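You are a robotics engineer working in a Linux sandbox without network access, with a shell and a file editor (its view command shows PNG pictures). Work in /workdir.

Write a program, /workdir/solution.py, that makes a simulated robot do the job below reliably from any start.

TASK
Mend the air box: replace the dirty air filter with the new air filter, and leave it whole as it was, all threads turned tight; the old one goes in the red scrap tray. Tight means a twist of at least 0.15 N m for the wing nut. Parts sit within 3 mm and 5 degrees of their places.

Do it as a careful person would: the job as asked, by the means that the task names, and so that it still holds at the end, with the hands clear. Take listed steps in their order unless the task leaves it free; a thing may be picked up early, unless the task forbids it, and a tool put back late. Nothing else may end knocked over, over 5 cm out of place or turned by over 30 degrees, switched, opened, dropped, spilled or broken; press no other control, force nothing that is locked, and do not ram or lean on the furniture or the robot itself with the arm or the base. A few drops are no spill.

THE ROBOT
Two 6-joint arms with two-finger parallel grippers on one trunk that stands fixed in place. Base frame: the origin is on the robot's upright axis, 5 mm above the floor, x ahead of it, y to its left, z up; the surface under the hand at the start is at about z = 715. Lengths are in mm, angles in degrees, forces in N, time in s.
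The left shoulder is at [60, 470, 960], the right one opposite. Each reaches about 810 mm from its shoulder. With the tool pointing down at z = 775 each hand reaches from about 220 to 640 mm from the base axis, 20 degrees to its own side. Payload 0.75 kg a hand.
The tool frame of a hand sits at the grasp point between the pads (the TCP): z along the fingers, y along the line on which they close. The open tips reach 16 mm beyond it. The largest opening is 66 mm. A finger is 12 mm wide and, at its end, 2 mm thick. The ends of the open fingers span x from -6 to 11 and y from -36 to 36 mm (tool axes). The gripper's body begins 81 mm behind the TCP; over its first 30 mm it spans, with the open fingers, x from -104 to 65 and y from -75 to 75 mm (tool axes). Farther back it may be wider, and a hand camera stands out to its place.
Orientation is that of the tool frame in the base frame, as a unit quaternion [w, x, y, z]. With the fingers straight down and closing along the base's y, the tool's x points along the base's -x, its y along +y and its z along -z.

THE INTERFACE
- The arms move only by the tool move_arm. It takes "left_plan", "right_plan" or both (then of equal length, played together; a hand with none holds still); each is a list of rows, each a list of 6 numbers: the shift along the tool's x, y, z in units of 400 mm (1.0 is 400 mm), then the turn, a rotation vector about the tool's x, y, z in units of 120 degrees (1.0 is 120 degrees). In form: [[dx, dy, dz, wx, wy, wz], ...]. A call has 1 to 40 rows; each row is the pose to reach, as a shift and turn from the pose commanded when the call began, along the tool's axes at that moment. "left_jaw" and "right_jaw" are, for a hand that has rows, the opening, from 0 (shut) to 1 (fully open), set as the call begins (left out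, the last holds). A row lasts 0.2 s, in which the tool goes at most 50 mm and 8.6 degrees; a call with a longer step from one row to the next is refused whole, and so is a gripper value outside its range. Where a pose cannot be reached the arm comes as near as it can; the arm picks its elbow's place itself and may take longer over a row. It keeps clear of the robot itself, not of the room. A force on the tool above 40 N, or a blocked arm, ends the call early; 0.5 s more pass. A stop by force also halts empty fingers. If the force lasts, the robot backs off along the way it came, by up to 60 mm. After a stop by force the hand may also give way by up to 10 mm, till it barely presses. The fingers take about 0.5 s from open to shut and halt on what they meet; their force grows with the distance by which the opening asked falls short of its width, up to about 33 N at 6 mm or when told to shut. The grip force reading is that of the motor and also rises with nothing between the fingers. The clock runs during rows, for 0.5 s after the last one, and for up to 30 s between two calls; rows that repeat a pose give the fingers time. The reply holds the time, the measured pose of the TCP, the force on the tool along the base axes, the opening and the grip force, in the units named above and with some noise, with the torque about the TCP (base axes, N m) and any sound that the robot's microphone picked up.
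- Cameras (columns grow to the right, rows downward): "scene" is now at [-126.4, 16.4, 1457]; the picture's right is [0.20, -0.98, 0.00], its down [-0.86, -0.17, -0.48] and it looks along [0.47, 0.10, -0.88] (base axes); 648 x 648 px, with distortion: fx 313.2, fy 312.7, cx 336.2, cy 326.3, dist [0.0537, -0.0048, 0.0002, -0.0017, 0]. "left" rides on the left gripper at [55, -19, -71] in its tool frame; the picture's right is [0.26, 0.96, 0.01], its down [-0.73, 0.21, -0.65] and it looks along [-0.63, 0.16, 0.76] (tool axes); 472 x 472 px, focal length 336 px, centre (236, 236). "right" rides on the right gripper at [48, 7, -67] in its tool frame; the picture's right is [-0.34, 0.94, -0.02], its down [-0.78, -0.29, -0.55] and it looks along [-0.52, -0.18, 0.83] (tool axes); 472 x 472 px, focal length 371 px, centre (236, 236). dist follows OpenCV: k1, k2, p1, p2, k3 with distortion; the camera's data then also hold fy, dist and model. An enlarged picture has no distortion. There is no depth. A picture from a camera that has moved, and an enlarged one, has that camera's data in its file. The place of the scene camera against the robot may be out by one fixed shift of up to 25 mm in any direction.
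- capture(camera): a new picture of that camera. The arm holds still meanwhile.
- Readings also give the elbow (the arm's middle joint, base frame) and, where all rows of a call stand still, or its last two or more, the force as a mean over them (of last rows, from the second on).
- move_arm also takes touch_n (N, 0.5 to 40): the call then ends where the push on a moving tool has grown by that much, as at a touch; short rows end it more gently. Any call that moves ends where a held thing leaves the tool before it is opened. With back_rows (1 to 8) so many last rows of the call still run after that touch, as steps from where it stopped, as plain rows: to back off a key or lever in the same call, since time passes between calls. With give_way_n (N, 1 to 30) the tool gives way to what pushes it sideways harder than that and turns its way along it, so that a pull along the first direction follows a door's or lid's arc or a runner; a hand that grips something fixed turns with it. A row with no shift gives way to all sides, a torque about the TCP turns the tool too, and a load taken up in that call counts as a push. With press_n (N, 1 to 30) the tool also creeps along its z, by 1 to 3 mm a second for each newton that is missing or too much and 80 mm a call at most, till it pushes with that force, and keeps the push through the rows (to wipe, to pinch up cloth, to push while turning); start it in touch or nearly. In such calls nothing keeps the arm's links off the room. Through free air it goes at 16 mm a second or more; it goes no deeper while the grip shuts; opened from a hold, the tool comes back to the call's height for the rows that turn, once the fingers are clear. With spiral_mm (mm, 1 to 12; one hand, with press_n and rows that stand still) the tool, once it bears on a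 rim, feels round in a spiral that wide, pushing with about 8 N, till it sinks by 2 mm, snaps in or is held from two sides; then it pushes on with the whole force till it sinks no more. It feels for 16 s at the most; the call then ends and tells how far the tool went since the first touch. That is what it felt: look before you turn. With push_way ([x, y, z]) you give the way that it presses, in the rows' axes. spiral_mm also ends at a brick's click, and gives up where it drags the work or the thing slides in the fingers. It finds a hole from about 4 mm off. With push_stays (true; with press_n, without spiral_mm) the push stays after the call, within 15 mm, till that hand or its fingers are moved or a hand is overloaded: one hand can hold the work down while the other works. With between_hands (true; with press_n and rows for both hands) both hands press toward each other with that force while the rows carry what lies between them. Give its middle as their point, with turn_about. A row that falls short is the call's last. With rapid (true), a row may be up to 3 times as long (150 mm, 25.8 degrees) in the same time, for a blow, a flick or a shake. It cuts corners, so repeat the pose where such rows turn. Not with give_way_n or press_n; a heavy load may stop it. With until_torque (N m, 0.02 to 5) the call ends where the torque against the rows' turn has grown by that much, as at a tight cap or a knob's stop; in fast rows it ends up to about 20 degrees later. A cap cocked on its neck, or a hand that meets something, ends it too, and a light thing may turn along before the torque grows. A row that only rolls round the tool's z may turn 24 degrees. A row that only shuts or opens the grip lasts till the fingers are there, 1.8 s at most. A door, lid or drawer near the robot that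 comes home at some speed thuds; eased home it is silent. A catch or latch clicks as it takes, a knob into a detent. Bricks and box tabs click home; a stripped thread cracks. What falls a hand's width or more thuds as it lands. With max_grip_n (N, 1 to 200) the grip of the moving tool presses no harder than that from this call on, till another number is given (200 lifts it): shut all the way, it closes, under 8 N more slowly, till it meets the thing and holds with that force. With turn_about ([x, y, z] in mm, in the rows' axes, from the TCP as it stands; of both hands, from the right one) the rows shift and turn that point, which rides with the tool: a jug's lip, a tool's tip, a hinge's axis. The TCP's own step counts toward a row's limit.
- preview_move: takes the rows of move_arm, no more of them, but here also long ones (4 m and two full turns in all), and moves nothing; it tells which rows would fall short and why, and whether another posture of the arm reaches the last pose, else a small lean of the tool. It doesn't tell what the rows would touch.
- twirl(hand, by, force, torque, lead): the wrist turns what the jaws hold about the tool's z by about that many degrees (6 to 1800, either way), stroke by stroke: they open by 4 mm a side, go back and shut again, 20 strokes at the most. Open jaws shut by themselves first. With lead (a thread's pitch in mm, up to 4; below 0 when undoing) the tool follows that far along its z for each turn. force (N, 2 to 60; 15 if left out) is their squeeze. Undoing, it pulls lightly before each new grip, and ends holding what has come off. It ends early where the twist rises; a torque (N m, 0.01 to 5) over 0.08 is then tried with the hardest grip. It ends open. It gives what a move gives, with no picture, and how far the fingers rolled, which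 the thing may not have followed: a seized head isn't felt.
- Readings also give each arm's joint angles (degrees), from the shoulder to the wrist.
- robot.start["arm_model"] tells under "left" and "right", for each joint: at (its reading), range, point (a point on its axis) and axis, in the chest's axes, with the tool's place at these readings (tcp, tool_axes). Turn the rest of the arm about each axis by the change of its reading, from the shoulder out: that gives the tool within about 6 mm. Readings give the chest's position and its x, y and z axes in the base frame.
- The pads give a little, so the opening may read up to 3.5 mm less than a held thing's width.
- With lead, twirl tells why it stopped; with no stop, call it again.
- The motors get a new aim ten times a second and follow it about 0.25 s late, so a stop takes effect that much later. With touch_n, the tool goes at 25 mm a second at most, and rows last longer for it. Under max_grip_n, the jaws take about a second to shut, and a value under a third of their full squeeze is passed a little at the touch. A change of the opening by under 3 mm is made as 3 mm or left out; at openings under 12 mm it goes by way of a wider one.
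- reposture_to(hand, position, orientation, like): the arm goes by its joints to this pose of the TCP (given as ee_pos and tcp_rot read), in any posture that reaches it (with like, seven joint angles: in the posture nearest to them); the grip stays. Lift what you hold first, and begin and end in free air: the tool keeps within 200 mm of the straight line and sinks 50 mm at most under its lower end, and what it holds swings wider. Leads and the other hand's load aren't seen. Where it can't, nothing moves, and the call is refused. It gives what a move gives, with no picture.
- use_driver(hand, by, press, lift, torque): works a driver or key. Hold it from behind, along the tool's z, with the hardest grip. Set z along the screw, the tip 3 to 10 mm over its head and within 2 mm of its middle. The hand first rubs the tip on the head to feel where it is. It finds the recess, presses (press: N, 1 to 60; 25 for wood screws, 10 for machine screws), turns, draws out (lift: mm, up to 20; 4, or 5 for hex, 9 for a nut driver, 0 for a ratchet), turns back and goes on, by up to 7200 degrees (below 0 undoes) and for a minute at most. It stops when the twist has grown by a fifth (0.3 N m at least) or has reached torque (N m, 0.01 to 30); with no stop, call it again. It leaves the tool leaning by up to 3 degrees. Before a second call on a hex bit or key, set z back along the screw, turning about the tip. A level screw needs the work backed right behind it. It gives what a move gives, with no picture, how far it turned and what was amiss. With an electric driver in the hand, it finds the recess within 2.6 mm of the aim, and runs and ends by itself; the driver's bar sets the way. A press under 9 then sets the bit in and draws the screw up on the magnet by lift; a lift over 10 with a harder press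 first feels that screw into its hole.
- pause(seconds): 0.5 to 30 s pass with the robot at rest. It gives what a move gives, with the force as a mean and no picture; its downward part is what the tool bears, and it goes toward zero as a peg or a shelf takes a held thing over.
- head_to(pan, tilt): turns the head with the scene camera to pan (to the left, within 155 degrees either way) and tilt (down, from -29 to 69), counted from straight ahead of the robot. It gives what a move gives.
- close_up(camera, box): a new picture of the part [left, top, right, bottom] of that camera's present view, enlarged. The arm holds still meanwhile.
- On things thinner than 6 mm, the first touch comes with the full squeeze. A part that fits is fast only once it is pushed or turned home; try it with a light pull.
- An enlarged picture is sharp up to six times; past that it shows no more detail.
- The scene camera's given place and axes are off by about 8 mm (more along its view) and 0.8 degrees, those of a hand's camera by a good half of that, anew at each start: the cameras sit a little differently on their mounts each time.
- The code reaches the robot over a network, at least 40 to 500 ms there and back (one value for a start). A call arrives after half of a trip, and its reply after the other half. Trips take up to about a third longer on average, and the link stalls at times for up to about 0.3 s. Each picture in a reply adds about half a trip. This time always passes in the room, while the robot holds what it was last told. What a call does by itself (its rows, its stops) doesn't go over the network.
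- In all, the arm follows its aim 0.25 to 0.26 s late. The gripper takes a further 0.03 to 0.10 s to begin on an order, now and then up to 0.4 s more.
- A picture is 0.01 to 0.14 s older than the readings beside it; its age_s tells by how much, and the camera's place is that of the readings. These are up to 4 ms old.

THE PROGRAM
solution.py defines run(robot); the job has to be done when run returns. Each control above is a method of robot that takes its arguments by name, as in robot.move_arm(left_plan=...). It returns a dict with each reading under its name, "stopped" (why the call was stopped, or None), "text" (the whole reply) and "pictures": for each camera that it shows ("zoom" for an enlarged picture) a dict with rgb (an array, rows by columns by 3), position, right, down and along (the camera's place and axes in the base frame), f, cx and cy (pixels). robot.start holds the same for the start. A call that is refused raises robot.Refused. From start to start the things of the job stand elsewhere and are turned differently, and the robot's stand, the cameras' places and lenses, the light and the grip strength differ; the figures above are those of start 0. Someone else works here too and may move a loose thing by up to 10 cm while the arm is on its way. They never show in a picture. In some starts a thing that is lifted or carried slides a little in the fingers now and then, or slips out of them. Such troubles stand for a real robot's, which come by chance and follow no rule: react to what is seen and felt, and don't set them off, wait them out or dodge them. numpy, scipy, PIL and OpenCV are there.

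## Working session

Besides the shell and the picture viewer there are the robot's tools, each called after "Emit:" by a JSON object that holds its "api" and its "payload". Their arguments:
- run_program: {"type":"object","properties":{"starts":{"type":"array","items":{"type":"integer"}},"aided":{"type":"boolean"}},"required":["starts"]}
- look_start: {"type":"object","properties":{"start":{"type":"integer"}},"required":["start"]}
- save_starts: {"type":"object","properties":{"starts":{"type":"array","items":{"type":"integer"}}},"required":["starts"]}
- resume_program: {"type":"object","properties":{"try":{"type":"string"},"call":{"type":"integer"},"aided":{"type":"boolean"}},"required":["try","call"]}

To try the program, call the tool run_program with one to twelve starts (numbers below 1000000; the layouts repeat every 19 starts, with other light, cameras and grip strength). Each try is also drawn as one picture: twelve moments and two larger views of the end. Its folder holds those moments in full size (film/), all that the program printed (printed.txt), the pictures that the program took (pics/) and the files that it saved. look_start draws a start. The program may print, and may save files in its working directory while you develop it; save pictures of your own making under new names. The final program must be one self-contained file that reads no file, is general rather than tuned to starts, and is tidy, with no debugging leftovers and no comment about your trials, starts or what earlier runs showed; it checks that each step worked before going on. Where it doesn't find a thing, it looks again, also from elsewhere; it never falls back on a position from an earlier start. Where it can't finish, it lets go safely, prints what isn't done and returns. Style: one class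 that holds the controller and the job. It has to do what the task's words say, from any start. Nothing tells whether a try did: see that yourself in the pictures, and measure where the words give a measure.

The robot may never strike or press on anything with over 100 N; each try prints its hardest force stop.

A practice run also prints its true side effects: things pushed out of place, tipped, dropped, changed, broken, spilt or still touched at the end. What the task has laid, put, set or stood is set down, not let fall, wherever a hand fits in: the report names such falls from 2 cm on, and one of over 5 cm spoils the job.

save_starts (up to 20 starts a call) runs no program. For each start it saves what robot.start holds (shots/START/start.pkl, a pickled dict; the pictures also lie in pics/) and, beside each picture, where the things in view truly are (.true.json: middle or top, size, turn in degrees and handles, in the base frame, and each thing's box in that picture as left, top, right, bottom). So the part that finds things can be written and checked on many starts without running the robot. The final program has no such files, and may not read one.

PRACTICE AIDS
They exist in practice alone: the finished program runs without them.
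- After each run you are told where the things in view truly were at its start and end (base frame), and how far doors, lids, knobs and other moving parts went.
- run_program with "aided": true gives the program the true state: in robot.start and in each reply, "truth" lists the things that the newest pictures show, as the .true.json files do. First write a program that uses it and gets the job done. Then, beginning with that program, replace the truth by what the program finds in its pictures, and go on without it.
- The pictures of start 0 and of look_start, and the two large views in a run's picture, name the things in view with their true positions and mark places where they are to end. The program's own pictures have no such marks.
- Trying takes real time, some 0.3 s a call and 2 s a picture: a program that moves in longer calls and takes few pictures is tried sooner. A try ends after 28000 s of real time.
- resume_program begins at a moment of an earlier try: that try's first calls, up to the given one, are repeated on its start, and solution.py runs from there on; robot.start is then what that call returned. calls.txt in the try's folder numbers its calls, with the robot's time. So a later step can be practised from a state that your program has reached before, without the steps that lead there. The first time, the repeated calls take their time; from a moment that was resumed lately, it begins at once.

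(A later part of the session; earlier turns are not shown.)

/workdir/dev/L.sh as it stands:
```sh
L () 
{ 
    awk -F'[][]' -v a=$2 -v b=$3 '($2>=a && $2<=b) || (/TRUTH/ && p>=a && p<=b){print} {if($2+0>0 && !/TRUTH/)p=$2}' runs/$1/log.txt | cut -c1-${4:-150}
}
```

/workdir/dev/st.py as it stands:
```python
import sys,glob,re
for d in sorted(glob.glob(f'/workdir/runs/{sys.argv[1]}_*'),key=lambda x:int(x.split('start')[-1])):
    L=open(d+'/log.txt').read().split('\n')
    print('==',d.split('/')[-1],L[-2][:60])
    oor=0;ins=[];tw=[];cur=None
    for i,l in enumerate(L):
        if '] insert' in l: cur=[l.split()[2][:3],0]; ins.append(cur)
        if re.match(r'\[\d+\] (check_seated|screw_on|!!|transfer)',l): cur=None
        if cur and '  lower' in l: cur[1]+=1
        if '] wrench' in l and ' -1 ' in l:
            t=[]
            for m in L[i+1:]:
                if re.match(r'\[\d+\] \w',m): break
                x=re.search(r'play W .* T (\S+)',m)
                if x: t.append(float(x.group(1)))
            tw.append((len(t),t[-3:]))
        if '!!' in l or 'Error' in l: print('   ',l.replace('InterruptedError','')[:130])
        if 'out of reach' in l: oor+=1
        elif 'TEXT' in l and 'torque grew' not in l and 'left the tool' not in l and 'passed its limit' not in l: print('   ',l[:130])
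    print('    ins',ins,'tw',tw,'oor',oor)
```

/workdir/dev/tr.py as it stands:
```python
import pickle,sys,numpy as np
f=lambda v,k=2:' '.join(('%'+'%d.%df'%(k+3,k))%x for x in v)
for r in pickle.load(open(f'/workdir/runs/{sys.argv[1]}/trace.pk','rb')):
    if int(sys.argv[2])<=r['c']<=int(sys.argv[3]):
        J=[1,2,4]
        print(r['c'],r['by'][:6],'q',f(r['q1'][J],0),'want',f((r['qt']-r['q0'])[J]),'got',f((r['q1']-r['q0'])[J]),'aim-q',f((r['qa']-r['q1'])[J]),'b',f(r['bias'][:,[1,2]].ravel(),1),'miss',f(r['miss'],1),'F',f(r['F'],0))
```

Emit:
{"api": "run_program", "payload": {"starts": [30,34,36,38,40,43,44,45,46,47,48,52], "aided": true}}

```text
start 30: the program ran to its end; ended at 1963 s after 1565 calls; force stops 5, the hardest at 45 N; side effects: none; picture: runs/032_start30/film.png
truly, at the start (base frame, mm): black air box middle [432.0, -178.0, 762.0], turned -102.0 degrees; new air filter middle [372.0, -407.0, 745.0], turned 97.0 degrees; grey air box cover middle [432.0, -178.0, 790.0], turned -102.0 degrees; wing nut middle [445.0, -116.0, 805.0], turned -102.0 degrees; wing nut middle [418.0, -241.0, 805.0], turned -102.0 degrees; scrap top [442.0, 89.0, 721.0], turned -100.0 degrees; red scrap tray middle [442.0, 89.0, 734.0], turned -100.0 degrees; air box leaflet middle [661.0, 209.0, 850.0], turned -100.0 degrees; valve spring middle [541.0, -393.0, 736.0], turned -151.0 degrees
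truly, at the end (base frame, mm): black air box middle [467.0, -95.0, 762.0], turned -81.0 degrees; new air filter middle [466.0, -97.0, 759.0], turned 99.0 degrees; grey air box cover middle [468.0, -95.0, 790.0], turned -80.0 degrees; wing nut middle [457.0, -32.0, 805.0], turned 22.0 degrees; wing nut middle [478.0, -158.0, 805.0], turned 108.0 degrees; dirty air filter middle [443.0, 104.0, 749.0], turned -96.0 degrees; scrap top [439.0, 105.0, 721.0], turned -94.0 degrees; valve spring middle [541.0, -393.0, 736.0], turned -151.0 degrees; yellow cloth middle [259.0, -678.0, 734.0], its own corners [[211.0, -609.0, 718.0], [235.0, -704.0, 718.0], [336.0, -772.0, 718.0], [374.0, -666.0, 726.0]], 24% lying open

start 34: the program ran to its end; ended at 1772 s after 1087 calls; force stops 0; side effects: none; picture: runs/032_start34/film.png
truly, at the start (base frame, mm): black air box middle [420.0, -75.0, 761.0], turned -118.0 degrees; new air filter middle [446.0, -277.0, 744.0], turned 39.0 degrees; grey air box cover middle [420.0, -75.0, 789.0], turned -118.0 degrees; wing nut middle [450.0, -18.0, 804.0], turned -118.0 degrees; wing nut middle [390.0, -131.0, 804.0], turned -118.0 degrees; scrap top [291.0, 180.0, 720.0], turned -126.0 degrees; red scrap tray middle [291.0, 180.0, 733.0], turned -126.0 degrees; T-handle scraper middle [737.0, 186.0, 910.0], turned 174.0 degrees; air box leaflet middle [492.0, 359.0, 849.0], turned -81.0 degrees; cream-handled pick middle [738.0, 160.0, 909.0], turned -9.0 degrees; narrow oily rag middle [755.0, -34.0, 897.0], its own corners [[681.0, -57.0, 883.0], [762.0, -111.0, 891.0], [823.0, -15.0, 917.0], [739.0, 38.0, 911.0]], 76% lying open; cylinder head middle [763.0, 319.0, 956.0], turned -93.0 degrees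; small rag middle [752.0, -135.0, 894.0], its own corners [[687.0, -115.0, 886.0], [721.0, -185.0, 873.0], [817.0, -155.0, 905.0], [786.0, -80.0, 897.0]], 79% lying open; valve spring middle [635.0, -197.0, 735.0], turned -119.0 degrees; low wooden stool middle [792.0, 277.0, 811.0], turned -93.0 degrees
truly, at the end (base frame, mm): black air box middle [412.0, -76.0, 761.0], turned -118.0 degrees; new air filter middle [412.0, -75.0, 758.0], turned 64.0 degrees; grey air box cover middle [411.0, -77.0, 789.0], turned -118.0 degrees; wing nut middle [442.0, -20.0, 804.0], turned 95.0 degrees; wing nut middle [383.0, -133.0, 805.0], turned 130.0 degrees; dirty air filter middle [286.0, 175.0, 748.0], turned -126.0 degrees; scrap top [291.0, 180.0, 720.0], turned -126.0 degrees; air box leaflet middle [492.0, 359.0, 849.0], turned -81.0 degrees; yellow cloth middle [388.0, -627.0, 733.0], its own corners [[321.0, -577.0, 717.0], [374.0, -659.0, 717.0], [491.0, -692.0, 717.0], [493.0, -579.0, 726.0]], 24% lying open; red scrap tray middle [291.0, 180.0, 733.0], turned -126.0 degrees

start 36: the program ran to its end; ended at 1468 s after 978 calls; force stops 0; side effects: none; picture: runs/032_start36/film.png
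truly, at the start (base frame, mm): black air box middle [415.0, 191.0, 770.0], turned -93.0 degrees; new air filter middle [462.0, -64.0, 752.0], turned -128.0 degrees; grey air box cover middle [415.0, 191.0, 797.0], turned -93.0 degrees; wing nut middle [419.0, 255.0, 813.0], turned -93.0 degrees; wing nut middle [412.0, 127.0, 813.0], turned -93.0 degrees; scrap top [316.0, 448.0, 728.0], turned -77.0 degrees; red scrap tray middle [316.0, 448.0, 742.0], turned -77.0 degrees; valve spring middle [583.0, 30.0, 743.0], turned -32.0 degrees; air box leaflet middle [530.0, 609.0, 857.0], turned -78.0 degrees; T-handle scraper middle [770.0, 467.0, 918.0], turned -179.0 degrees; cream-handled pick middle [775.0, 441.0, 917.0], turned -2.0 degrees
truly, at the end (base frame, mm): black air box middle [413.0, 192.0, 770.0], turned -94.0 degrees; grey air box cover middle [413.0, 191.0, 797.0], turned -94.0 degrees; wing nut middle [417.0, 255.0, 813.0], turned 31.0 degrees; wing nut middle [408.0, 128.0, 813.0], turned -84.0 degrees; dirty air filter middle [319.0, 443.0, 756.0], turned -78.0 degrees; scrap top [316.0, 448.0, 728.0], turned -77.0 degrees; red scrap tray middle [316.0, 448.0, 742.0], turned -77.0 degrees; air box leaflet middle [530.0, 609.0, 857.0], turned -78.0 degrees; yellow cloth middle [465.0, -365.0, 741.0], its own corners [[396.0, -318.0, 725.0], [453.0, -398.0, 725.0], [572.0, -425.0, 725.0], [568.0, -312.0, 734.0]], 24% lying open; T-handle scraper middle [770.0, 467.0, 918.0], turned -179.0 degrees

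start 38: the program ran to its end; ended at 1318 s after 937 calls; force stops 0; side effects: none; picture: runs/032_start38/film.png
truly, at the start (base frame, mm): black air box middle [345.0, -10.0, 775.0], turned -141.0 degrees; new air filter middle [418.0, -227.0, 757.0], turned -90.0 degrees; grey air box cover middle [345.0, -10.0, 802.0], turned -141.0 degrees; wing nut middle [395.0, 31.0, 818.0], turned -141.0 degrees; wing nut middle [295.0, -50.0, 818.0], turned -141.0 degrees; scrap top [348.0, 317.0, 733.0], turned -90.0 degrees; valve spring middle [544.0, -195.0, 748.0], turned -125.0 degrees; red scrap tray middle [348.0, 317.0, 747.0], turned -90.0 degrees; small rag middle [750.0, -111.0, 907.0], its own corners [[689.0, -80.0, 900.0], [710.0, -154.0, 886.0], [810.0, -141.0, 919.0], [792.0, -62.0, 911.0]], 79% lying open
truly, at the end (base frame, mm): black air box middle [345.0, -8.0, 775.0], turned -139.0 degrees; grey air box cover middle [345.0, -7.0, 802.0], turned -139.0 degrees; wing nut middle [394.0, 34.0, 818.0], turned -63.0 degrees; wing nut middle [297.0, -50.0, 818.0], turned 20.0 degrees; dirty air filter middle [354.0, 317.0, 761.0], turned -89.0 degrees; scrap top [348.0, 317.0, 733.0], turned -90.0 degrees; yellow cloth middle [309.0, -535.0, 747.0], its own corners [[251.0, -475.0, 730.0], [290.0, -565.0, 730.0], [400.0, -616.0, 730.0], [420.0, -505.0, 739.0]], 24% lying open; red scrap tray middle [348.0, 317.0, 747.0], turned -90.0 degrees; air box leaflet middle [562.0, 450.0, 863.0], turned -88.0 degrees

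start 40: the program ran to its end; ended at 1863 s after 1019 calls; force stops 0; side effects: none; picture: runs/032_start40/film.png
truly, at the start (base frame, mm): black air box middle [277.0, -25.0, 768.0], turned -94.0 degrees; new air filter middle [411.0, -217.0, 750.0], turned 124.0 degrees; grey air box cover middle [277.0, -25.0, 795.0], turned -94.0 degrees; wing nut middle [282.0, 38.0, 811.0], turned -94.0 degrees; wing nut middle [272.0, -89.0, 811.0], turned -94.0 degrees; scrap top [306.0, 224.0, 726.0], turned -91.0 degrees; red scrap tray middle [306.0, 224.0, 740.0], turned -91.0 degrees; valve spring middle [526.0, -80.0, 741.0], turned -87.0 degrees; T-handle scraper middle [734.0, 245.0, 916.0], turned 162.0 degrees; cream-handled pick middle [730.0, 219.0, 915.0], turned -20.0 degrees; small rag middle [702.0, -87.0, 900.0], its own corners [[641.0, -57.0, 892.0], [663.0, -131.0, 879.0], [763.0, -117.0, 912.0], [744.0, -38.0, 903.0]], 79% lying open; air box leaflet middle [520.0, 443.0, 855.0], turned -88.0 degrees; narrow oily rag middle [721.0, 12.0, 903.0], its own corners [[645.0, 1.0, 889.0], [716.0, -65.0, 898.0], [791.0, 20.0, 923.0], [717.0, 86.0, 918.0]], 76% lying open
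truly, at the end (base frame, mm): black air box middle [276.0, -26.0, 768.0], turned -95.0 degrees; grey air box cover middle [276.0, -25.0, 795.0], turned -95.0 degrees; wing nut middle [282.0, 38.0, 811.0], turned -88.0 degrees; wing nut middle [270.0, -89.0, 811.0], turned -98.0 degrees; dirty air filter middle [307.0, 221.0, 754.0], turned -91.0 degrees; scrap top [306.0, 224.0, 726.0], turned -91.0 degrees; yellow cloth middle [262.0, -513.0, 739.0], its own corners [[204.0, -453.0, 723.0], [243.0, -543.0, 723.0], [354.0, -594.0, 723.0], [374.0, -483.0, 732.0]], 24% lying open; air box leaflet middle [520.0, 443.0, 855.0], turned -88.0 degrees; red scrap tray middle [306.0, 224.0, 740.0], turned -91.0 degrees; blue tray middle [488.0, -549.0, 736.0], turned -90.0 degrees

start 43: the program ran to its end; ended at 1605 s after 1144 calls; force stops 0; side effects: none; picture: runs/032_start43/film.png
truly, at the start (base frame, mm): black air box middle [418.0, -57.0, 759.0], turned -145.0 degrees; new air filter middle [367.0, -282.0, 741.0], turned 12.0 degrees; grey air box cover middle [418.0, -57.0, 786.0], turned -145.0 degrees; wing nut middle [470.0, -19.0, 802.0], turned -145.0 degrees; wing nut middle [365.0, -94.0, 802.0], turned -145.0 degrees; scrap top [554.0, 280.0, 717.0], turned -83.0 degrees; valve spring middle [501.0, -316.0, 732.0], turned -160.0 degrees; red scrap tray middle [554.0, 280.0, 731.0], turned -83.0 degrees; small rag middle [677.0, -308.0, 891.0], its own corners [[642.0, -249.0, 884.0], [620.0, -323.0, 870.0], [711.0, -367.0, 903.0], [738.0, -290.0, 894.0]], 79% lying open
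truly, at the end (base frame, mm): black air box middle [418.0, -61.0, 759.0], turned -151.0 degrees; new air filter middle [418.0, -61.0, 755.0], turned 30.0 degrees; grey air box cover middle [419.0, -61.0, 786.0], turned -151.0 degrees; wing nut middle [474.0, -31.0, 802.0], turned 4.0 degrees; wing nut middle [362.0, -92.0, 802.0], turned 3.0 degrees; dirty air filter middle [557.0, 286.0, 745.0], turned -111.0 degrees; scrap top [554.0, 280.0, 717.0], turned -83.0 degrees; blue tray middle [219.0, -606.0, 727.0], turned -121.0 degrees; valve spring middle [501.0, -316.0, 732.0], turned -160.0 degrees; small rag middle [677.0, -308.0, 891.0], its own corners [[642.0, -249.0, 884.0], [620.0, -323.0, 870.0], [711.0, -367.0, 903.0], [738.0, -290.0, 894.0]], 79% lying open

start 44: the program ran to its end; ended at 1754 s after 939 calls; force stops 0; side effects: none; picture: runs/032_start44/film.png
truly, at the start (base frame, mm): black air box middle [286.0, -2.0, 757.0], turned -97.0 degrees; new air filter middle [490.0, -265.0, 740.0], turned -78.0 degrees; grey air box cover middle [286.0, -2.0, 785.0], turned -97.0 degrees; wing nut middle [294.0, 61.0, 800.0], turned -97.0 degrees; wing nut middle [278.0, -66.0, 800.0], turned -97.0 degrees; scrap top [307.0, 310.0, 716.0], turned -92.0 degrees; valve spring middle [580.0, -85.0, 731.0], turned -47.0 degrees; red scrap tray middle [307.0, 310.0, 729.0], turned -92.0 degrees; small rag middle [719.0, -70.0, 889.0], its own corners [[658.0, -39.0, 882.0], [679.0, -114.0, 869.0], [779.0, -101.0, 901.0], [761.0, -22.0, 893.0]], 79% lying open; narrow oily rag middle [738.0, 29.0, 893.0], its own corners [[662.0, 19.0, 879.0], [733.0, -48.0, 887.0], [809.0, 35.0, 913.0], [736.0, 102.0, 907.0]], 76%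 lying open; T-handle scraper middle [767.0, 265.0, 906.0], turned 179.0 degrees; air box leaflet middle [544.0, 434.0, 845.0], turned -90.0 degrees; yellow cloth middle [274.0, -491.0, 729.0], its own corners [[217.0, -430.0, 713.0], [255.0, -520.0, 713.0], [364.0, -573.0, 713.0], [386.0, -462.0, 721.0]], 24% lying open
truly, at the end (base frame, mm): black air box middle [285.0, -1.0, 757.0], turned -97.0 degrees; grey air box cover middle [286.0, -1.0, 785.0], turned -96.0 degrees; wing nut middle [293.0, 62.0, 800.0], turned 120.0 degrees; wing nut middle [278.0, -65.0, 800.0], turned 80.0 degrees; dirty air filter middle [307.0, 306.0, 744.0], turned -92.0 degrees; scrap top [307.0, 310.0, 716.0], turned -92.0 degrees; yellow cloth middle [274.0, -491.0, 729.0], its own corners [[217.0, -430.0, 713.0], [255.0, -520.0, 713.0], [364.0, -573.0, 713.0], [386.0, -462.0, 721.0]], 24% lying open; red scrap tray middle [307.0, 310.0, 729.0], turned -92.0 degrees; air box leaflet middle [544.0, 434.0, 845.0], turned -90.0 degrees

start 45: the program ran to its end; ended at 1585 s after 1070 calls; force stops 0; side effects: none; picture: runs/032_start45/film.png
truly, at the start (base frame, mm): black air box middle [461.0, 10.0, 756.0], turned -176.0 degrees; new air filter middle [437.0, -313.0, 738.0], turned -14.0 degrees; grey air box cover middle [461.0, 10.0, 783.0], turned -176.0 degrees; wing nut middle [398.0, 6.0, 799.0], turned -176.0 degrees; scrap top [671.0, 255.0, 714.0], turned -103.0 degrees; valve spring middle [577.0, -306.0, 729.0], turned -143.0 degrees; small rag middle [697.0, -335.0, 888.0], its own corners [[668.0, -273.0, 881.0], [639.0, -344.0, 867.0], [725.0, -397.0, 900.0], [760.0, -323.0, 891.0]], 79% lying open; narrow oily rag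 middle [774.0, -269.0, 891.0], its own corners [[708.0, -230.0, 878.0], [722.0, -326.0, 886.0], [833.0, -307.0, 911.0], [817.0, -210.0, 906.0]], 76% lying open
truly, at the end (base frame, mm): black air box middle [460.0, 5.0, 756.0], turned -175.0 degrees; new air filter middle [460.0, 5.0, 752.0], turned -176.0 degrees; grey air box cover middle [460.0, 5.0, 783.0], turned -175.0 degrees; wing nut middle [523.0, 11.0, 799.0], turned 98.0 degrees; wing nut middle [396.0, -1.0, 799.0], turned 11.0 degrees; dirty air filter middle [683.0, 264.0, 742.0], turned -179.0 degrees; scrap top [672.0, 255.0, 714.0], turned -103.0 degrees; blue tray middle [240.0, -560.0, 724.0], turned -129.0 degrees; small rag middle [697.0, -335.0, 888.0], its own corners [[668.0, -273.0, 881.0], [639.0, -344.0, 867.0], [725.0, -397.0, 900.0], [760.0, -323.0, 891.0]], 79% lying open

start 46: the program ran to its end; ended at 1320 s after 932 calls; force stops 0; side effects: none; picture: runs/032_start46/film.png
truly, at the start (base frame, mm): black air box middle [294.0, 41.0, 764.0], turned -90.0 degrees; new air filter middle [468.0, -157.0, 746.0], turned 173.0 degrees; grey air box cover middle [294.0, 41.0, 791.0], turned -90.0 degrees; wing nut middle [294.0, 105.0, 807.0], turned -90.0 degrees; wing nut middle [294.0, -23.0, 807.0], turned -90.0 degrees; scrap top [288.0, 320.0, 722.0], turned -80.0 degrees; air box leaflet middle [482.0, 445.0, 851.0], turned -81.0 degrees; T-handle scraper middle [739.0, 263.0, 913.0], turned 179.0 degrees; red scrap tray middle [288.0, 320.0, 736.0], turned -80.0 degrees; cream-handled pick middle [743.0, 237.0, 912.0], turned -4.0 degrees; cylinder head middle [753.0, 398.0, 958.0], turned -88.0 degrees; low wooden stool middle [786.0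, 358.0, 813.0], turned -88.0 degrees; narrow oily rag middle [732.0, 54.0, 899.0], its own corners [[658.0, 34.0, 886.0], [737.0, -23.0, 894.0], [801.0, 71.0, 919.0], [719.0, 127.0, 914.0]], 76% lying open
truly, at the end (base frame, mm): black air box middle [291.0, 42.0, 764.0], turned -90.0 degrees; grey air box cover middle [291.0, 42.0, 791.0], turned -90.0 degrees; wing nut middle [291.0, 106.0, 807.0], turned -58.0 degrees; wing nut middle [292.0, -22.0, 807.0], turned 110.0 degrees; dirty air filter middle [291.0, 317.0, 750.0], turned -81.0 degrees; scrap top [288.0, 320.0, 722.0], turned -80.0 degrees; air box leaflet middle [482.0, 445.0, 851.0], turned -81.0 degrees; red scrap tray middle [288.0, 320.0, 736.0], turned -80.0 degrees; yellow cloth middle [345.0, -525.0, 736.0], its own corners [[279.0, -473.0, 719.0], [330.0, -557.0, 719.0], [446.0, -594.0, 719.0], [451.0, -481.0, 728.0]], 24% lying open

start 47: the program ran to its end; ended at 1633 s after 995 calls; force stops 0; side effects: none; picture: runs/032_start47/film.png
truly, at the start (base frame, mm): black air box middle [382.0, 104.0, 775.0], turned -101.0 degrees; new air filter middle [574.0, -205.0, 758.0], turned -7.0 degrees; grey air box cover middle [382.0, 104.0, 803.0], turned -101.0 degrees; wing nut middle [394.0, 167.0, 818.0], turned -101.0 degrees; wing nut middle [370.0, 41.0, 818.0], turned -101.0 degrees; scrap top [382.0, 321.0, 734.0], turned -102.0 degrees; red scrap tray middle [382.0, 321.0, 747.0], turned -102.0 degrees; air box leaflet middle [608.0, 507.0, 863.0], turned -89.0 degrees; T-handle scraper middle [830.0, 253.0, 924.0], turned 177.0 degrees; valve spring middle [618.0, -78.0, 749.0], turned -117.0 degrees; cream-handled pick middle [832.0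, 227.0, 923.0], turned -5.0 degrees; cylinder head middle [847.0, 388.0, 969.0], turned -90.0 degrees
truly, at the end (base frame, mm): black air box middle [378.0, 106.0, 775.0], turned -103.0 degrees; grey air box cover middle [377.0, 106.0, 803.0], turned -103.0 degrees; wing nut middle [392.0, 168.0, 818.0], turned 125.0 degrees; wing nut middle [364.0, 43.0, 818.0], turned 107.0 degrees; dirty air filter middle [384.0, 322.0, 762.0], turned -102.0 degrees; scrap top [382.0, 321.0, 734.0], turned -102.0 degrees; red scrap tray middle [382.0, 321.0, 747.0], turned -102.0 degrees; yellow cloth middle [358.0, -476.0, 747.0], its own corners [[300.0, -416.0, 731.0], [339.0, -505.0, 731.0], [449.0, -557.0, 731.0], [469.0, -445.0, 739.0]], 24% lying open; air box leaflet middle [608.0, 507.0, 863.0], turned -89.0 degrees

start 48: the program ran to its end; ended at 1449 s after 1014 calls; force stops 0; side effects: none; picture: runs/032_start48/film.png
truly, at the start (base frame, mm): black air box middle [442.0, 124.0, 774.0], turned -52.0 degrees; new air filter middle [489.0, -133.0, 757.0], turned 36.0 degrees; grey air box cover middle [442.0, 124.0, 802.0], turned -52.0 degrees; wing nut middle [403.0, 174.0, 817.0], turned -52.0 degrees; wing nut middle [482.0, 73.0, 817.0], turned -52.0 degrees; scrap top [304.0, 337.0, 733.0], turned -86.0 degrees; air box leaflet middle [532.0, 495.0, 861.0], turned -85.0 degrees; T-handle scraper middle [765.0, 321.0, 923.0], turned -176.0 degrees; cream-handled pick middle [771.0, 295.0, 922.0], turned 1.0 degrees; cylinder head middle [767.0, 456.0, 968.0], turned -83.0 degrees; red scrap tray middle [304.0, 337.0, 746.0], turned -86.0 degrees; low wooden stool middle [804.0, 420.0, 824.0], turned -83.0 degrees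; narrow oily rag middle [774.0, 118.0, 910.0], its own corners [[700.0, 98.0, 896.0], [779.0, 41.0, 904.0], [843.0, 133.0, 930.0], [762.0, 190.0, 924.0]], 76% lying open; petrol bottle middle [879.0, 498.0, 1018.0], turned -83.0 degrees; paste tin lid middle [906.0, 317.0, 977.0], turned -83.0 degrees; grinding paste tin middle [906.0, 317.0, 947.0], turned -83.0 degrees
truly, at the end (base frame, mm): black air box middle [433.0, 128.0, 774.0], turned -52.0 degrees; grey air box cover middle [433.0, 128.0, 802.0], turned -52.0 degrees; wing nut middle [394.0, 178.0, 817.0], turned 133.0 degrees; wing nut middle [473.0, 77.0, 817.0], turned 102.0 degrees; dirty air filter middle [309.0, 339.0, 761.0], turned -87.0 degrees; scrap top [304.0, 337.0, 733.0], turned -86.0 degrees; red scrap tray middle [304.0, 337.0, 746.0], turned -86.0 degrees; air box leaflet middle [532.0, 495.0, 861.0], turned -85.0 degrees; yellow cloth middle [382.0, -459.0, 746.0], its own corners [[317.0, -405.0, 730.0], [366.0, -490.0, 730.0], [482.0, -528.0, 730.0], [489.0, -415.0, 738.0]], 24% lying open

start 52: the program ran to its end; ended at 1453 s after 1032 calls; force stops 0; side effects: none; picture: runs/032_start52/film.png
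truly, at the start (base frame, mm): black air box middle [438.0, -52.0, 770.0], turned -93.0 degrees; new air filter middle [540.0, -268.0, 752.0], turned 29.0 degrees; grey air box cover middle [438.0, -52.0, 797.0], turned -93.0 degrees; wing nut middle [441.0, 12.0, 812.0], turned -93.0 degrees; wing nut middle [434.0, -116.0, 812.0], turned -93.0 degrees; scrap top [443.0, 190.0, 728.0], turned -64.0 degrees; red scrap tray middle [443.0, 190.0, 741.0], turned -64.0 degrees; air box leaflet middle [652.0, 353.0, 857.0], turned -85.0 degrees; valve spring middle [714.0, -173.0, 743.0], turned -46.0 degrees; T-handle scraper middle [887.0, 193.0, 918.0], turned -172.0 degrees
truly, at the end (base frame, mm): black air box middle [428.0, -49.0, 770.0], turned -94.0 degrees; grey air box cover middle [427.0, -50.0, 797.0], turned -94.0 degrees; wing nut middle [433.0, 15.0, 812.0], turned 136.0 degrees; wing nut middle [423.0, -113.0, 813.0], turned 166.0 degrees; dirty air filter middle [444.0, 195.0, 756.0], turned -64.0 degrees; scrap top [443.0, 190.0, 728.0], turned -64.0 degrees; yellow cloth middle [469.0, -586.0, 741.0], its own corners [[406.0, -530.0, 725.0], [453.0, -616.0, 725.0], [567.0, -658.0, 725.0], [577.0, -545.0, 734.0]], 24% lying open; red scrap tray middle [443.0, 190.0, 741.0], turned -64.0 degrees
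```

```bash
cd /workdir; python3 dev/st.py 032; grep -h PRINT runs/032_*/log.txt | cut -c1-150 | grep -v "The new filter is in"
```

```text
== 032_start30 [1565] END real 2719 cpu 130
    [218] !! transfer ('the arm was stopped: stopped in row 6 (right hand): the force on the tool passed its limit at 40 N (the readin
    [1343] !! screw_on ('the arm was stopped: stopped in row 4 (right hand): the force on the tool passed its limit at 40 N (the readi
    [1391] !! screw_on ('the second wing nut is not where it was') 
    ins [['new', 1], ['cov', 1], ['fir', 1], ['sec', 1]] tw [(26, [0.08, 0.06, 0.07]), (26, [0.33, 0.31, 0.39]), (26, [0.13, 0.12, 0.18]), (10, [0.41, 0.49, 0.54]), (26, [0.23, 0.07, 0.21]), (0, []), (26, [0.24, 0.11, 0.15]), (26, [0.12, 0.14, 0.13]), (0, []), (26, [0.27, 0.29, 0.26]), (16, [0.48, 0.46, 0.51])] oor 0
== 032_start34 [1087] END real 1869 cpu 108
    ins [['new', 2], ['cov', 1], ['fir', 1], ['sec', 1]] tw [(15, [0.44, 0.46, 0.53]), (13, [0.42, 0.55, 0.51])] oor 0
== 032_start36 [978] END real 1621 cpu 100
    ins [['new', 1], ['cov', 1], ['fir', 1], ['sec', 1]] tw [(14, [0.47, 0.47, 0.46]), (13, [0.45, 0.43, 0.55])] oor 0
== 032_start38 [937] END real 1543 cpu 99
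    ins [['new', 1], ['cov', 1], ['fir', 1], ['sec', 1]] tw [(10, [0.44, 0.44, 0.52]), (10, [0.4, 0.5, 0.54])] oor 0
== 032_start40 [1019] END real 1982 cpu 105
    ins [['new', 1], ['cov', 1], ['fir', 5], ['sec', 1]] tw [(24, [0.37, 0.5, 0.56]), (15, [0.45, 0.48, 0.52])] oor 0
== 032_start43 [1144] END real 1876 cpu 122
    ins [['new', 1], ['new', 1], ['cov', 1], ['fir', 1], ['sec', 1]] tw [(10, [0.43, 0.48, 0.49]), (9, [0.46, 0.47, 0.46])] oor 0
== 032_start44 [939] END real 1831 cpu 98
    ins [['new', 1], ['cov', 1], ['fir', 1], ['sec', 2]] tw [(10, [0.49, 0.39, 0.59]), (13, [0.49, 0.46, 0.52])] oor 0
== 032_start45 [1070] END real 1850 cpu 111
    ins [['new', 1], ['cov', 1], ['fir', 1], ['sec', 2]] tw [(12, [0.43, 0.49, 0.53]), (8, [0.45, 0.49, 0.48])] oor 0
== 032_start46 [932] END real 1557 cpu 97
    ins [['new', 1], ['cov', 1], ['fir', 1], ['sec', 1]] tw [(8, [0.41, 0.41, 0.59]), (12, [0.52, 0.39, 0.48])] oor 0
== 032_start47 [995] END real 1777 cpu 114
    [401] !! transfer ('the new filter is not where it was') 
    ins [['new', 1], ['cov', 1], ['fir', 1], ['sec', 1]] tw [(8, [0.44, 0.46, 0.5]), (13, [0.44, 0.54, 0.47])] oor 0
== 032_start48 [1014] END real 1662 cpu 110
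    [560] !! transfer ('the cover lies otherwise than planned for') 
    ins [['new', 1], ['cov', 1], ['fir', 1], ['sec', 1]] tw [(12, [0.46, 0.47, 0.48]), (10, [0.44, 0.52, 0.52])] oor 0
== 032_start52 [1032] END real 1650 cpu 107
    ins [['new', 1], ['cov', 1], ['fir', 3], ['sec', 2]] tw [(12, [0.42, 0.49, 0.52]), (14, [0.4, 0.51, 0.52])] oor 0
[218] PRINT Starting over, as the arm was stopped: stopped in row 6 (right hand): the force on the tool passed its limit at 40 N (the readings are fro
[1343] PRINT Starting over, as the arm was stopped: stopped in row 4 (right hand): the force on the tool passed its limit at 40 N (the readings are fr
[1391] PRINT Starting over, as the second wing nut is not where it was.
[401] PRINT Starting over, as the new filter is not where it was.
[560] PRINT Starting over, as the cover lies otherwise than planned for.
```

```bash
cd /workdir && . dev/L.sh; L 032_start30 0 230 170 | head -150
```

```text
[0] persist left t 0.0
[9]   #0 spot_airbox s q 0.91 [436.9 -188.2 687.7 77.7 0.3] chg [22.9 -6.2 -32.3 0 0.3 -2.3] 
[10]   #1 spot_newfilte s q 0.96 [375.2 -417.9 687.7 96.4 0.1] chg [1.2 4.1 0 0 0.1 -3.6] 
[11]   #2 spot_scraptra s q 0.81 [447.5 79.3 687.7 79.3 0.1] chg [1.5 1.3 0 0 0.1 -0.7] 
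[11] calibrate left 77.67994575116639 right t 9.2
[14]   #3 calibrate_ l q 0.77 [395.7 -96.3 863.9 120 161.7] chg [12.4 -3.7 -17.1 0 0 0] 
[16]   #4 calibrate_ l q 0.95 [362.6 -126.9 865.8 -168.9 155.5] chg [5.2 1.8 -20.8 0 0 0] 
[18]   #5 sight_airbox l q 0.81 [427.3 -187.1 724 79.5 3.8] chg [-9.6 1.2 4 -3.1 2.2 1.8] 
[18]   calibrate [3 -9.2 -5.2] [3.1 -2.2 -1.8]
[18] calibrate right 77.67994575116639 left t 28.4
[25]   #6 calibrate_ r q 0.69 [395 -206.3 898.3 -141.9 179.8] chg [2.9 2.4 -9.5 0 0 0] 
[27]   #7 calibrate_ r q 0.65 [445.8 -223.3 899.6 -72 179.9] chg [-1.4 3.5 -9.4 0 0 0] 
[29]   #8 calibrate_ r q 0.69 [391.7 -154.2 899.8 148 179.8] chg [3.4 -1.7 -9.3 0 0 0] 
[32]   #9 calibrate_ r q 0.69 [477 -181 900.3 -1.8 179.5] chg [-3.3 -0.9 -7.8 0 0 0] 
[34]   #10 sight_airbox r q 0.93 [442.7 -192.2 708 83.6 5.1] chg [11.6 -13.6 -12 -4.2 -2.8 6] 
[34]   calibrate [3.8 -0.3 4.8] [4.2 2.8 -6]
[40]   #11 spot_airbox s q 0.89 [436.9 -188.1 687.7 77.7 0.3] chg [0 0.1 0 0 0.3 0] 
[40] persist right t 72.2
[40]   working_place [435.5 -178.8 709.2 77.7 0] [435.5 -178.8 709.2 77.7 0] [array([330., -60.,  75.]), None, array([ 580., -250.,   75.]), array([ 310., -180.,   75.]),
[40] persist first wing nut table right t 72.2
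[40] transfer first wing nut table right t 72.2
[40]   route first wing nut right lean 0 [310 -180 709.2 90 0] table
[41] unscrew first wing nut right t 76.7
[43]   #12 sight_airbox r q 0.93 [436.3 -177.9 710.7 77.9 0.1] chg [0.8 0.8 1.5 0.1 0 0.2] 
[43]   #13 sight_firstnut r q 0.87 [449.5 -116.6 792.4 77.3 0] chg [-0.4 -1 -4.3 0 0 -0.4] 
[47]   #14 sight_airbox r q 0.75 [430.3 -180.3 710.3 77.6 1.1] chg [-6.2 -2 -0.4 -0.4 1 -0.2] 
[47]   #15 sight_firstnut r q 0.95 [446.5 -117 788.4 78 0.1] chg [0.2 -0.1 -7.1 0 -0.1 0.7] 
[55]   #16 sight_firstnut r q 0.83 [448.6 -113.9 791.1 79 0.2] chg [2.1 3 2.7 0 -0.1 0.9] 
[57]   #17 sight_firstnut r q 0.96 [444.9 -115.8 789.6 77.5 0.2] chg [-3.7 -1.9 -1.5 0 0 -1.5] 
[57]   centre_camera [3.3 1.7 4.8] [4.6 1.8 -6]
[57] wrench first wing nut 1 8 right t 100.4
[59]   #18 sight_firstnut r q 0.94 [446.4 -115.4 788.9 77.2 0.1] chg [1.4 0.4 -0.7 0 0.1 -0.3] 
[67]   settle poor [0.9 0.8 -3.4 -0.3 0.2 0.1]
[68]   grip 11.7 33.7 [448.4 -119 810.6]
[70]   play W o 11.7 T -0.06 F [-6.3, -4.9, 2.8] [447.5 -114.5 810.6]
[71]   play W o 11.7 T -0.07 F [-14.3, -12.5, -1.3] [447.5 -114.4 810.7]
[72]   play W o 11.7 T -0.04 F [-13.4, -12.1, -1.8] [447.4 -114.5 810.8]
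[73]   play W o 11.7 T -0.06 F [-12.6, -11.7, -1.0] [447.4 -114.5 810.8]
[74]   play W o 11.7 T -0.05 F [-13.6, -12.4, -0.8] [447.4 -114.5 810.7]
[75]   play W o 11.7 T -0.06 F [-13.3, -12.1, 1.2] [447.5 -114.5 810.7]
[76]   play W o 11.7 T -0.1 F [-8.9, -8.1, -1.4] [447.4 -114.6 810.7]
[77]   play W o 11.7 T -0.05 F [-12.3, -11.3, -0.4] [447.5 -114.6 810.7]
[80]   #19 sight_firstnut r q 0.96 [447.5 -114.2 789.9 117.1 0.2] chg [1.2 1.2 1 -0.1 -0.2 39.9] 
[87]   spin 180 q6 -166.6 o 28.5 T -0.06 F [-3.7, -5.0, 4.8] [447.2 -113.7 810.5]
[90]   #20 sight_firstnut r q 0.93 [447.8 -113.8 789.9 -63.1 0.1] chg [0.5 -0.7 -0.2 0 -0.1 0.4] 
[98]   spin 180 q6 -166.3 o 28.4 T -0.08 F [-1.5, -0.1, 2.0] [447.1 -114 810.9]
[101]   #21 sight_firstnut r q 0.14 [443.9 -110.3 789.7 131.8 0] chg [-3.3 3.6 -0.4 0 0 15.3] 
[101]   #22 sight_firstnut r q 0.93 [444.7 -146.4 790.4 113 0.1] chg [-2.5 -32.5 0.4 0 -0.1 -3.5] 
[109]   settle poor [-0.5 -1.7 -0.1 0.1 0 0.1]
[112]   TEXT stopped in row 3 (right hand): the held thing left the tool; the commanded pose is now the measured one ['stopped in row 3 (right hand): the held thing left 
[113]   spin 180 q6 -35.9 o 12.1 T -0.03 F [-4.9, -7.2, 1.3] [443.8 -144.9 811.1]
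[116]   #23 sight_firstnut r q 0.92 [443.2 -146.5 790.7 88.7 0.1] chg [-1.2 -0.9 0.1 0 0.1 -75.4] 
[125]   settle poor [2.1 1 0.6 0.1 0.2 0]
[128]   spin 180 q6 -139.6 o 27.9 T -0.04 F [4.0, 3.1, -0.2] [444.9 -145.2 811.4]
[131]   #24 sight_firstnut r q 0.97 [444.4 -145.4 791.2 -90.5 0.1] chg [0.4 -1.4 0.5 0 -0.1 1.7] 
[139]   spin 180 q6 -139.5 o 28.1 T -0.23 F [-9.8, -6.4, 4.2] [442.5 -144.5 811.3]
[142]   #25 sight_firstnut r q 0.97 [444.2 -144.9 791.6 89.2 0.1] chg [1.6 -1 0.6 0 -0.1 1.3] 
[145]   spin 180 q6 -138.9 o 27.7 T -0.04 F [-3.7, -1.2, 4.7] [442.5 -144.3 811.6]
[148]   #26 sight_firstnut r q 0.97 [444.7 -144.8 792 -90.9 0.1] chg [1.6 -1 0.9 0 -0.1 0.5] 
[151]   spin 180 q6 -140.0 o 27.6 T -0.08 F [2.0, 3.4, 7.0] [442.9 -144.2 811.8]
[154]   #27 sight_firstnut r q 0.97 [444.7 -144.6 792.5 89.5 0.1] chg [1.7 -0.9 0.9 0 -0.1 0.9] 
[157]   spin 180 q6 -139.7 o 27.4 T -0.06 F [-7.4, -5.4, 5.7] [442.5 -144 811.4]
[160]   #28 sight_firstnut r q 0.95 [445 -144.4 793.3 -90.7 0.1] chg [1.9 -0.8 0.9 0 -0.1 0.5] 
[166]   spin 180 q6 -140.5 o 27.8 T 0.02 F [-6.7, -5.0, -0.9] [443.2 -143.6 813.5]
[169]   #29 sight_firstnut r q 0.97 [445.1 -144.1 793.4 89.7 0.1] chg [1.8 -1.2 0.6 0 -0.1 0.9] 
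[172]   spin 180 q6 -139.8 o 27.6 T 0.04 F [-2.4, -0.4, 6.1] [442.8 -143.4 813.1]
[175]   #30 sight_firstnut r q 0.97 [445.2 -143.8 793.9 -90.1 0.1] chg [1.6 -0.8 1.4 0 -0.1 0.7] 
[180]   spin 180 q6 -140.5 o 27.6 T -0.08 F [1.7, 2.0, 4.4] [442.7 -143.3 813.8]
[183]   #31 sight_firstnut r q 0.97 [445.2 -143.6 794.6 90.1 0.1] chg [1.8 -1 1.8 0 -0.1 1.1] 
[188]   spin 180 q6 -140.8 o 28.1 T 0.02 F [-5.2, -3.4, 2.9] [443.4 -142.9 815.2]
[191]   #32 sight_firstnut r q 0.97 [445.3 -143.4 795.1 -89.6 0.1] chg [1.7 -1.2 0.8 0 -0.1 1] 
[194]   spin 180 q6 -141.0 o 27.7 T -0.08 F [-1.9, -1.0, 2.8] [444.1 -142.7 815.3]
[197]   #33 sight_firstnut r q 0.93 [445.7 -143 795.4 90.3 0.1] chg [2.1 -0.6 0.4 0 -0.1 0.1] 
[207]   spin 180 q6 -141.6 o 28.1 T 0.01 F [-6.0, -4.8, 1.3] [443.7 -142.5 815.9]
[208]   route first wing nut right lean 0 [310 -170 709.5 180 0] table
[208] set_down first wing nut table right t 287.8
[211]   #34 sight_hold_firstnut r q 0.90 [0.5 -0.1 19.8 88.8 178.3] chg [0.6 -0.1 -1 0.1 1.8 -1.2] 
[211]   sight_hold True [0 -0.1 1.3] tilt [0.1 1.7]
[218]   TEXT stopped in row 6 (right hand): the force on the tool passed its limit at 40 N (the readings are from after the stop); the commanded pose is now the measured 
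[218] !! transfer InterruptedError('the arm was stopped: stopped in row 6 (right hand): the force on the tool passed its limit at 40 N (the readings are from after the st
      TRUTH [('black air box', [427.0, -206.0, 762.0], -104.0, 0), ('new air filter', [372.0, -407.0, 745.0], 97.0, 0), ('grey air box cover', [427.0, -206.0, 790.0], -10
[218] PRINT Starting over, as the arm was stopped: stopped in row 6 (right hand): the force on the tool passed its limit at 40 N (the readings are from after the stop); t
[218] transfer first wing nut table right t 307.3
[218]   route first wing nut right lean 2 [310 -170 709.5 180 0] table
[218] set_down first wing nut table right t 307.3
[221]   #35 sight_hold_firstnut r q 0.90 [0.6 -0.3 19.9 88.7 178] chg [0.1 -0.2 0.1 0.1 0.3 -0.1] 
[221]   sight_hold True [0 -0.3 1.4] tilt [0.1 2]
[227]   lower 1.5 xy [1.2 1] [-7.3, -10.3, 15.0]
```

```bash
cd /workdir && . dev/L.sh; python3 dev/tr.py 032_start30 208 228 | cut -c1-220; grep -n "passed its limit\|TRUTH" runs/032_start30/log.txt | grep -v PRINT | cut -c1-130; grep "sight_airbox\|registered_ s" runs/032_start30/log.txt | cut -c1-90 | awk 'NR%2==0'
```

```text
208 unscre q  40  75  67 want -0.72 -0.33  1.05 got -0.64 -0.31  0.71 aim-q -2.94 -0.72  0.50 b -0.0  0.1  0.3  0.0 miss  0.6  0.7 -0.8 F  -1  -1  -7
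209 travel q  36  72  73 want -4.00 -3.17  7.14 got -4.00 -3.12  6.93 aim-q -2.82 -0.76  0.37 b -0.0  0.1  0.3  0.0 miss  0.1  0.6 -0.3 F  -1  -1  -8
210 travel q  17 105  61 want -19.71 33.17 -12.50 got -19.52 32.83 -12.73 aim-q -2.48  0.42 -0.15 b -0.0  0.1  0.3  0.0 miss  1.9  1.9  0.2 F   9   8  -3
212 settle q  31 110  41 want 14.05  5.50 -20.50 got 14.33  5.22 -20.23 aim-q -0.20  0.36 -0.64 b -0.0  0.1  0.3  0.0 miss -0.1  0.3 -1.0 F   2   3   5
213 lower q  32 110  39 want  0.61  0.25 -1.12 got  0.73  0.29 -1.35 aim-q -0.17  0.16 -0.27 b -0.1  0.2  0.1  0.2 miss -0.8  0.7 -1.0 F   1   1   5
214 lower q  33 110  39 want  0.62 -0.09 -0.47 got  0.85 -0.32 -0.62 aim-q -0.27 -0.41 -0.35 b -0.1  0.2  0.1  0.2 miss  0.8  1.3 -0.8 F  -6  -7   4
215 lower q  33 110  38 want  0.53  0.17 -0.54 got  0.68  0.09 -0.78 aim-q -0.20  0.29 -0.26 b -0.1  0.2  0.1  0.2 miss  0.6  0.7 -0.8 F   2   2   5
216 lower q  34 110  37 want  0.61  0.01 -0.44 got  0.85  0.01 -0.49 aim-q -0.29 -0.22 -0.45 b -0.1  0.2  0.1  0.2 miss -0.4 -0.6 -1.6 F  -4  -6   5
217 lower q  35 109  37 want  0.53 -0.09 -0.62 got  0.37 -0.48 -0.34 aim-q  0.10 -0.26 -0.78 b -0.1  0.2  0.1  0.2 miss  2.1  1.8  2.3 F  -8 -10  12
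218 lower q  35 109  37 want  0.93  0.28 -0.94 got  0.01 -0.01 -0.15 aim-q -1.20 -0.20 -0.00 b -0.1  0.2  0.1  0.2 miss  2.2  2.3  7.2 F  -0   0   5
219 travel q  29 110  42 want -5.43  0.27  5.15 got -5.58  0.64  4.85 aim-q -2.36 -0.17  0.40 b -0.1  0.2  0.1  0.2 miss -0.7 -0.9 -0.2 F   6   8  -8
220 travel q  29 110  42 want -0.06  0.08  0.47 got -0.02  0.14  0.46 aim-q -2.55  0.14  0.11 b -0.1  0.2  0.1  0.2 miss -1.4  0.5 -0.5 F   8   8  -8
222 settle q  31 110  40 want  1.70  0.13 -2.13 got  2.06  0.27 -2.25 aim-q -0.40  0.06 -0.39 b -0.1  0.2  0.1  0.2 miss -1.7 -1.0 -2.9 F   1   1   5
223 lower q  32 110  39 want  0.77 -0.19 -0.97 got  1.08 -0.39 -0.84 aim-q -0.51 -0.47 -0.58 b -0.2  0.1 -0.0  0.1 miss  0.5 -0.4 -1.4 F  -7  -8   5
224 lower q  33 110  38 want  0.41  0.16 -0.79 got  0.53  0.48 -1.34 aim-q -0.33 -0.18  0.10 b -0.2  0.1 -0.0  0.1 miss -0.8 -0.6 -1.9 F   3   3   5
225 lower q  33 110  37 want  0.60 -0.38 -0.11 got  0.62 -0.02 -0.50 aim-q -0.23 -1.04 -0.05 b -0.2  0.1 -0.0  0.1 miss -0.3 -1.7 -1.3 F  -7  -8   6
226 lower q  34 110  37 want  0.70 -0.44 -0.26 got  0.83 -0.41 -0.65 aim-q -0.33 -0.71 -0.06 b -0.2  0.1 -0.0  0.1 miss  0.7  0.3 -0.9 F  -6  -8   5
227 lower q  34 110  37 want  0.61 -0.12 -0.25 got  0.19 -0.23  0.06 aim-q  0.21 -0.57 -0.75 b -0.2  0.1 -0.0  0.1 miss  1.2  1.0  3.2 F  -7 -10  15
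79:[218]   TEXT stopped in row 6 (right hand): the force on the tool passed its limit at 40 N (the readings are from after the sto
80:[218] !! transfer InterruptedError('the arm was stopped: stopped in row 6 (right hand): the force on the tool passed its limit 
81:      TRUTH [('black air box', [427.0, -206.0, 762.0], -104.0, 0), ('new air filter', [372.0, -407.0, 745.0], 97.0, 0), ('grey 
101:[254]   TEXT stopped in row 6 (right hand): the force on the tool passed its limit at 45 N (the readings are from after the st
665:[1233]   TEXT stopped in row 1 (right hand): the force on the tool passed its limit at 42 N (the readings are from after the s
740:[1343]   TEXT stopped in row 4 (right hand): the force on the tool passed its limit at 40 N (the readings are from after the s
741:[1343] !! screw_on InterruptedError('the arm was stopped: stopped in row 4 (right hand): the force on the tool passed its limi
742:      TRUTH [('black air box', [425.0, -205.0, 762.0], -105.0, 0), ('new air filter', [423.0, -206.0, 759.0], 75.0, 0), ('grey
751:[1369]   TEXT stopped in row 7 (right hand): the force on the tool passed its limit at 40 N (the readings are from after the s
765:      TRUTH [('black air box', [454.0, -101.0, 762.0], -86.0, 0), ('new air filter', [454.0, -102.0, 759.0], 94.0, 0), ('grey 
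[34]   #10 sight_airbox r q 0.93 [442.7 -192.2 708 83.6 5.1] chg [11.6 -13.6 -12 -4.2 -2.8
[47]   #14 sight_airbox r q 0.75 [430.3 -180.3 710.3 77.6 1.1] chg [-6.2 -2 -0.4 -0.4 1 -0
[234]   #38 sight_airbox r q 0.96 [432.8 -203.9 710.9 75.3 1.1] chg [0.2 -24.6 1.4 0.4 -1 
[435]   #64 registered_ s q 0.72 [430.4 -206.2 708.6 75.4 1] chg [2.1 -1.1 -2.4 0.2 0.9 -1
[475]   #74 registered_ s q 0.70 [428.2 -205.4 711.6 75.3 0.2] chg [-0.6 0.2 0.5 0 -0.1 0]
[520]   #85 registered_ s q 0.70 [428.1 -205.4 711.7 75.3 0.1] chg [-0.7 0.2 0.6 0 -0.1 0]
[529]   #92 registered_ s q 0.70 [428.1 -205.4 711.7 75.3 0.1] chg [-0.7 0.2 0.7 0 -0.1 0]
[602]   #126 registered_ s q 0.65 [428.4 -205.5 711.5 75.3 0.1] chg [-0.4 0.2 0.4 0.1 0.1 
[611]   #133 registered_ s q 0.71 [428.1 -205.4 711.7 75.3 0.1] chg [-0.7 0.2 0.7 0 -0.1 0
[687]   #163 registered_ s q 0.78 [428.6 -205.6 711.4 75.6 0.3] chg [-0.2 0 0.4 0.3 -0.1 0
[696]   #170 registered_ s q 0.89 [428.3 -205.5 711.5 75.5 0.6] chg [-0.6 0.2 0.4 -0.2 -0.
[1034]   #246 sight_airbox r q 0.89 [427 -203.4 708.8 76.6 0.7] chg [-1.2 1.9 0.1 0.5 -0.6
[1042]   #248 registered_ s q 0.91 [427 -205.4 711.2 76.3 0.4] chg [-1.1 0.4 1.8 -0.3 0.2 
[1051]   #255 registered_ s q 0.92 [428.3 -205.9 709.4 76.3 0] chg [0.1 -0.1 0.1 0 0 -0.1]
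[1354]   #324 sight_airbox r q 0.72 [421.8 -203 711.2 76.3 2.5] chg [-6.3 1.8 0.2 0.6 2.5 
[1401]   #336 registered_ s q 0.86 [461.9 -100.2 710.6 94.9 0.2] chg [0.5 0.1 -0.5 0.1 0.1
[1438]   #349 sight_airbox r q 0.72 [459.1 -103.5 710.1 95.2 1.1] chg [-3.6 -2.9 1 -1 0.5 
[1557]   #359 registered_ s q 0.81 [470.8 -95.4 711.4 98.6 0.2] chg [-1.9 1.3 0 -0.2 -0.1 
```

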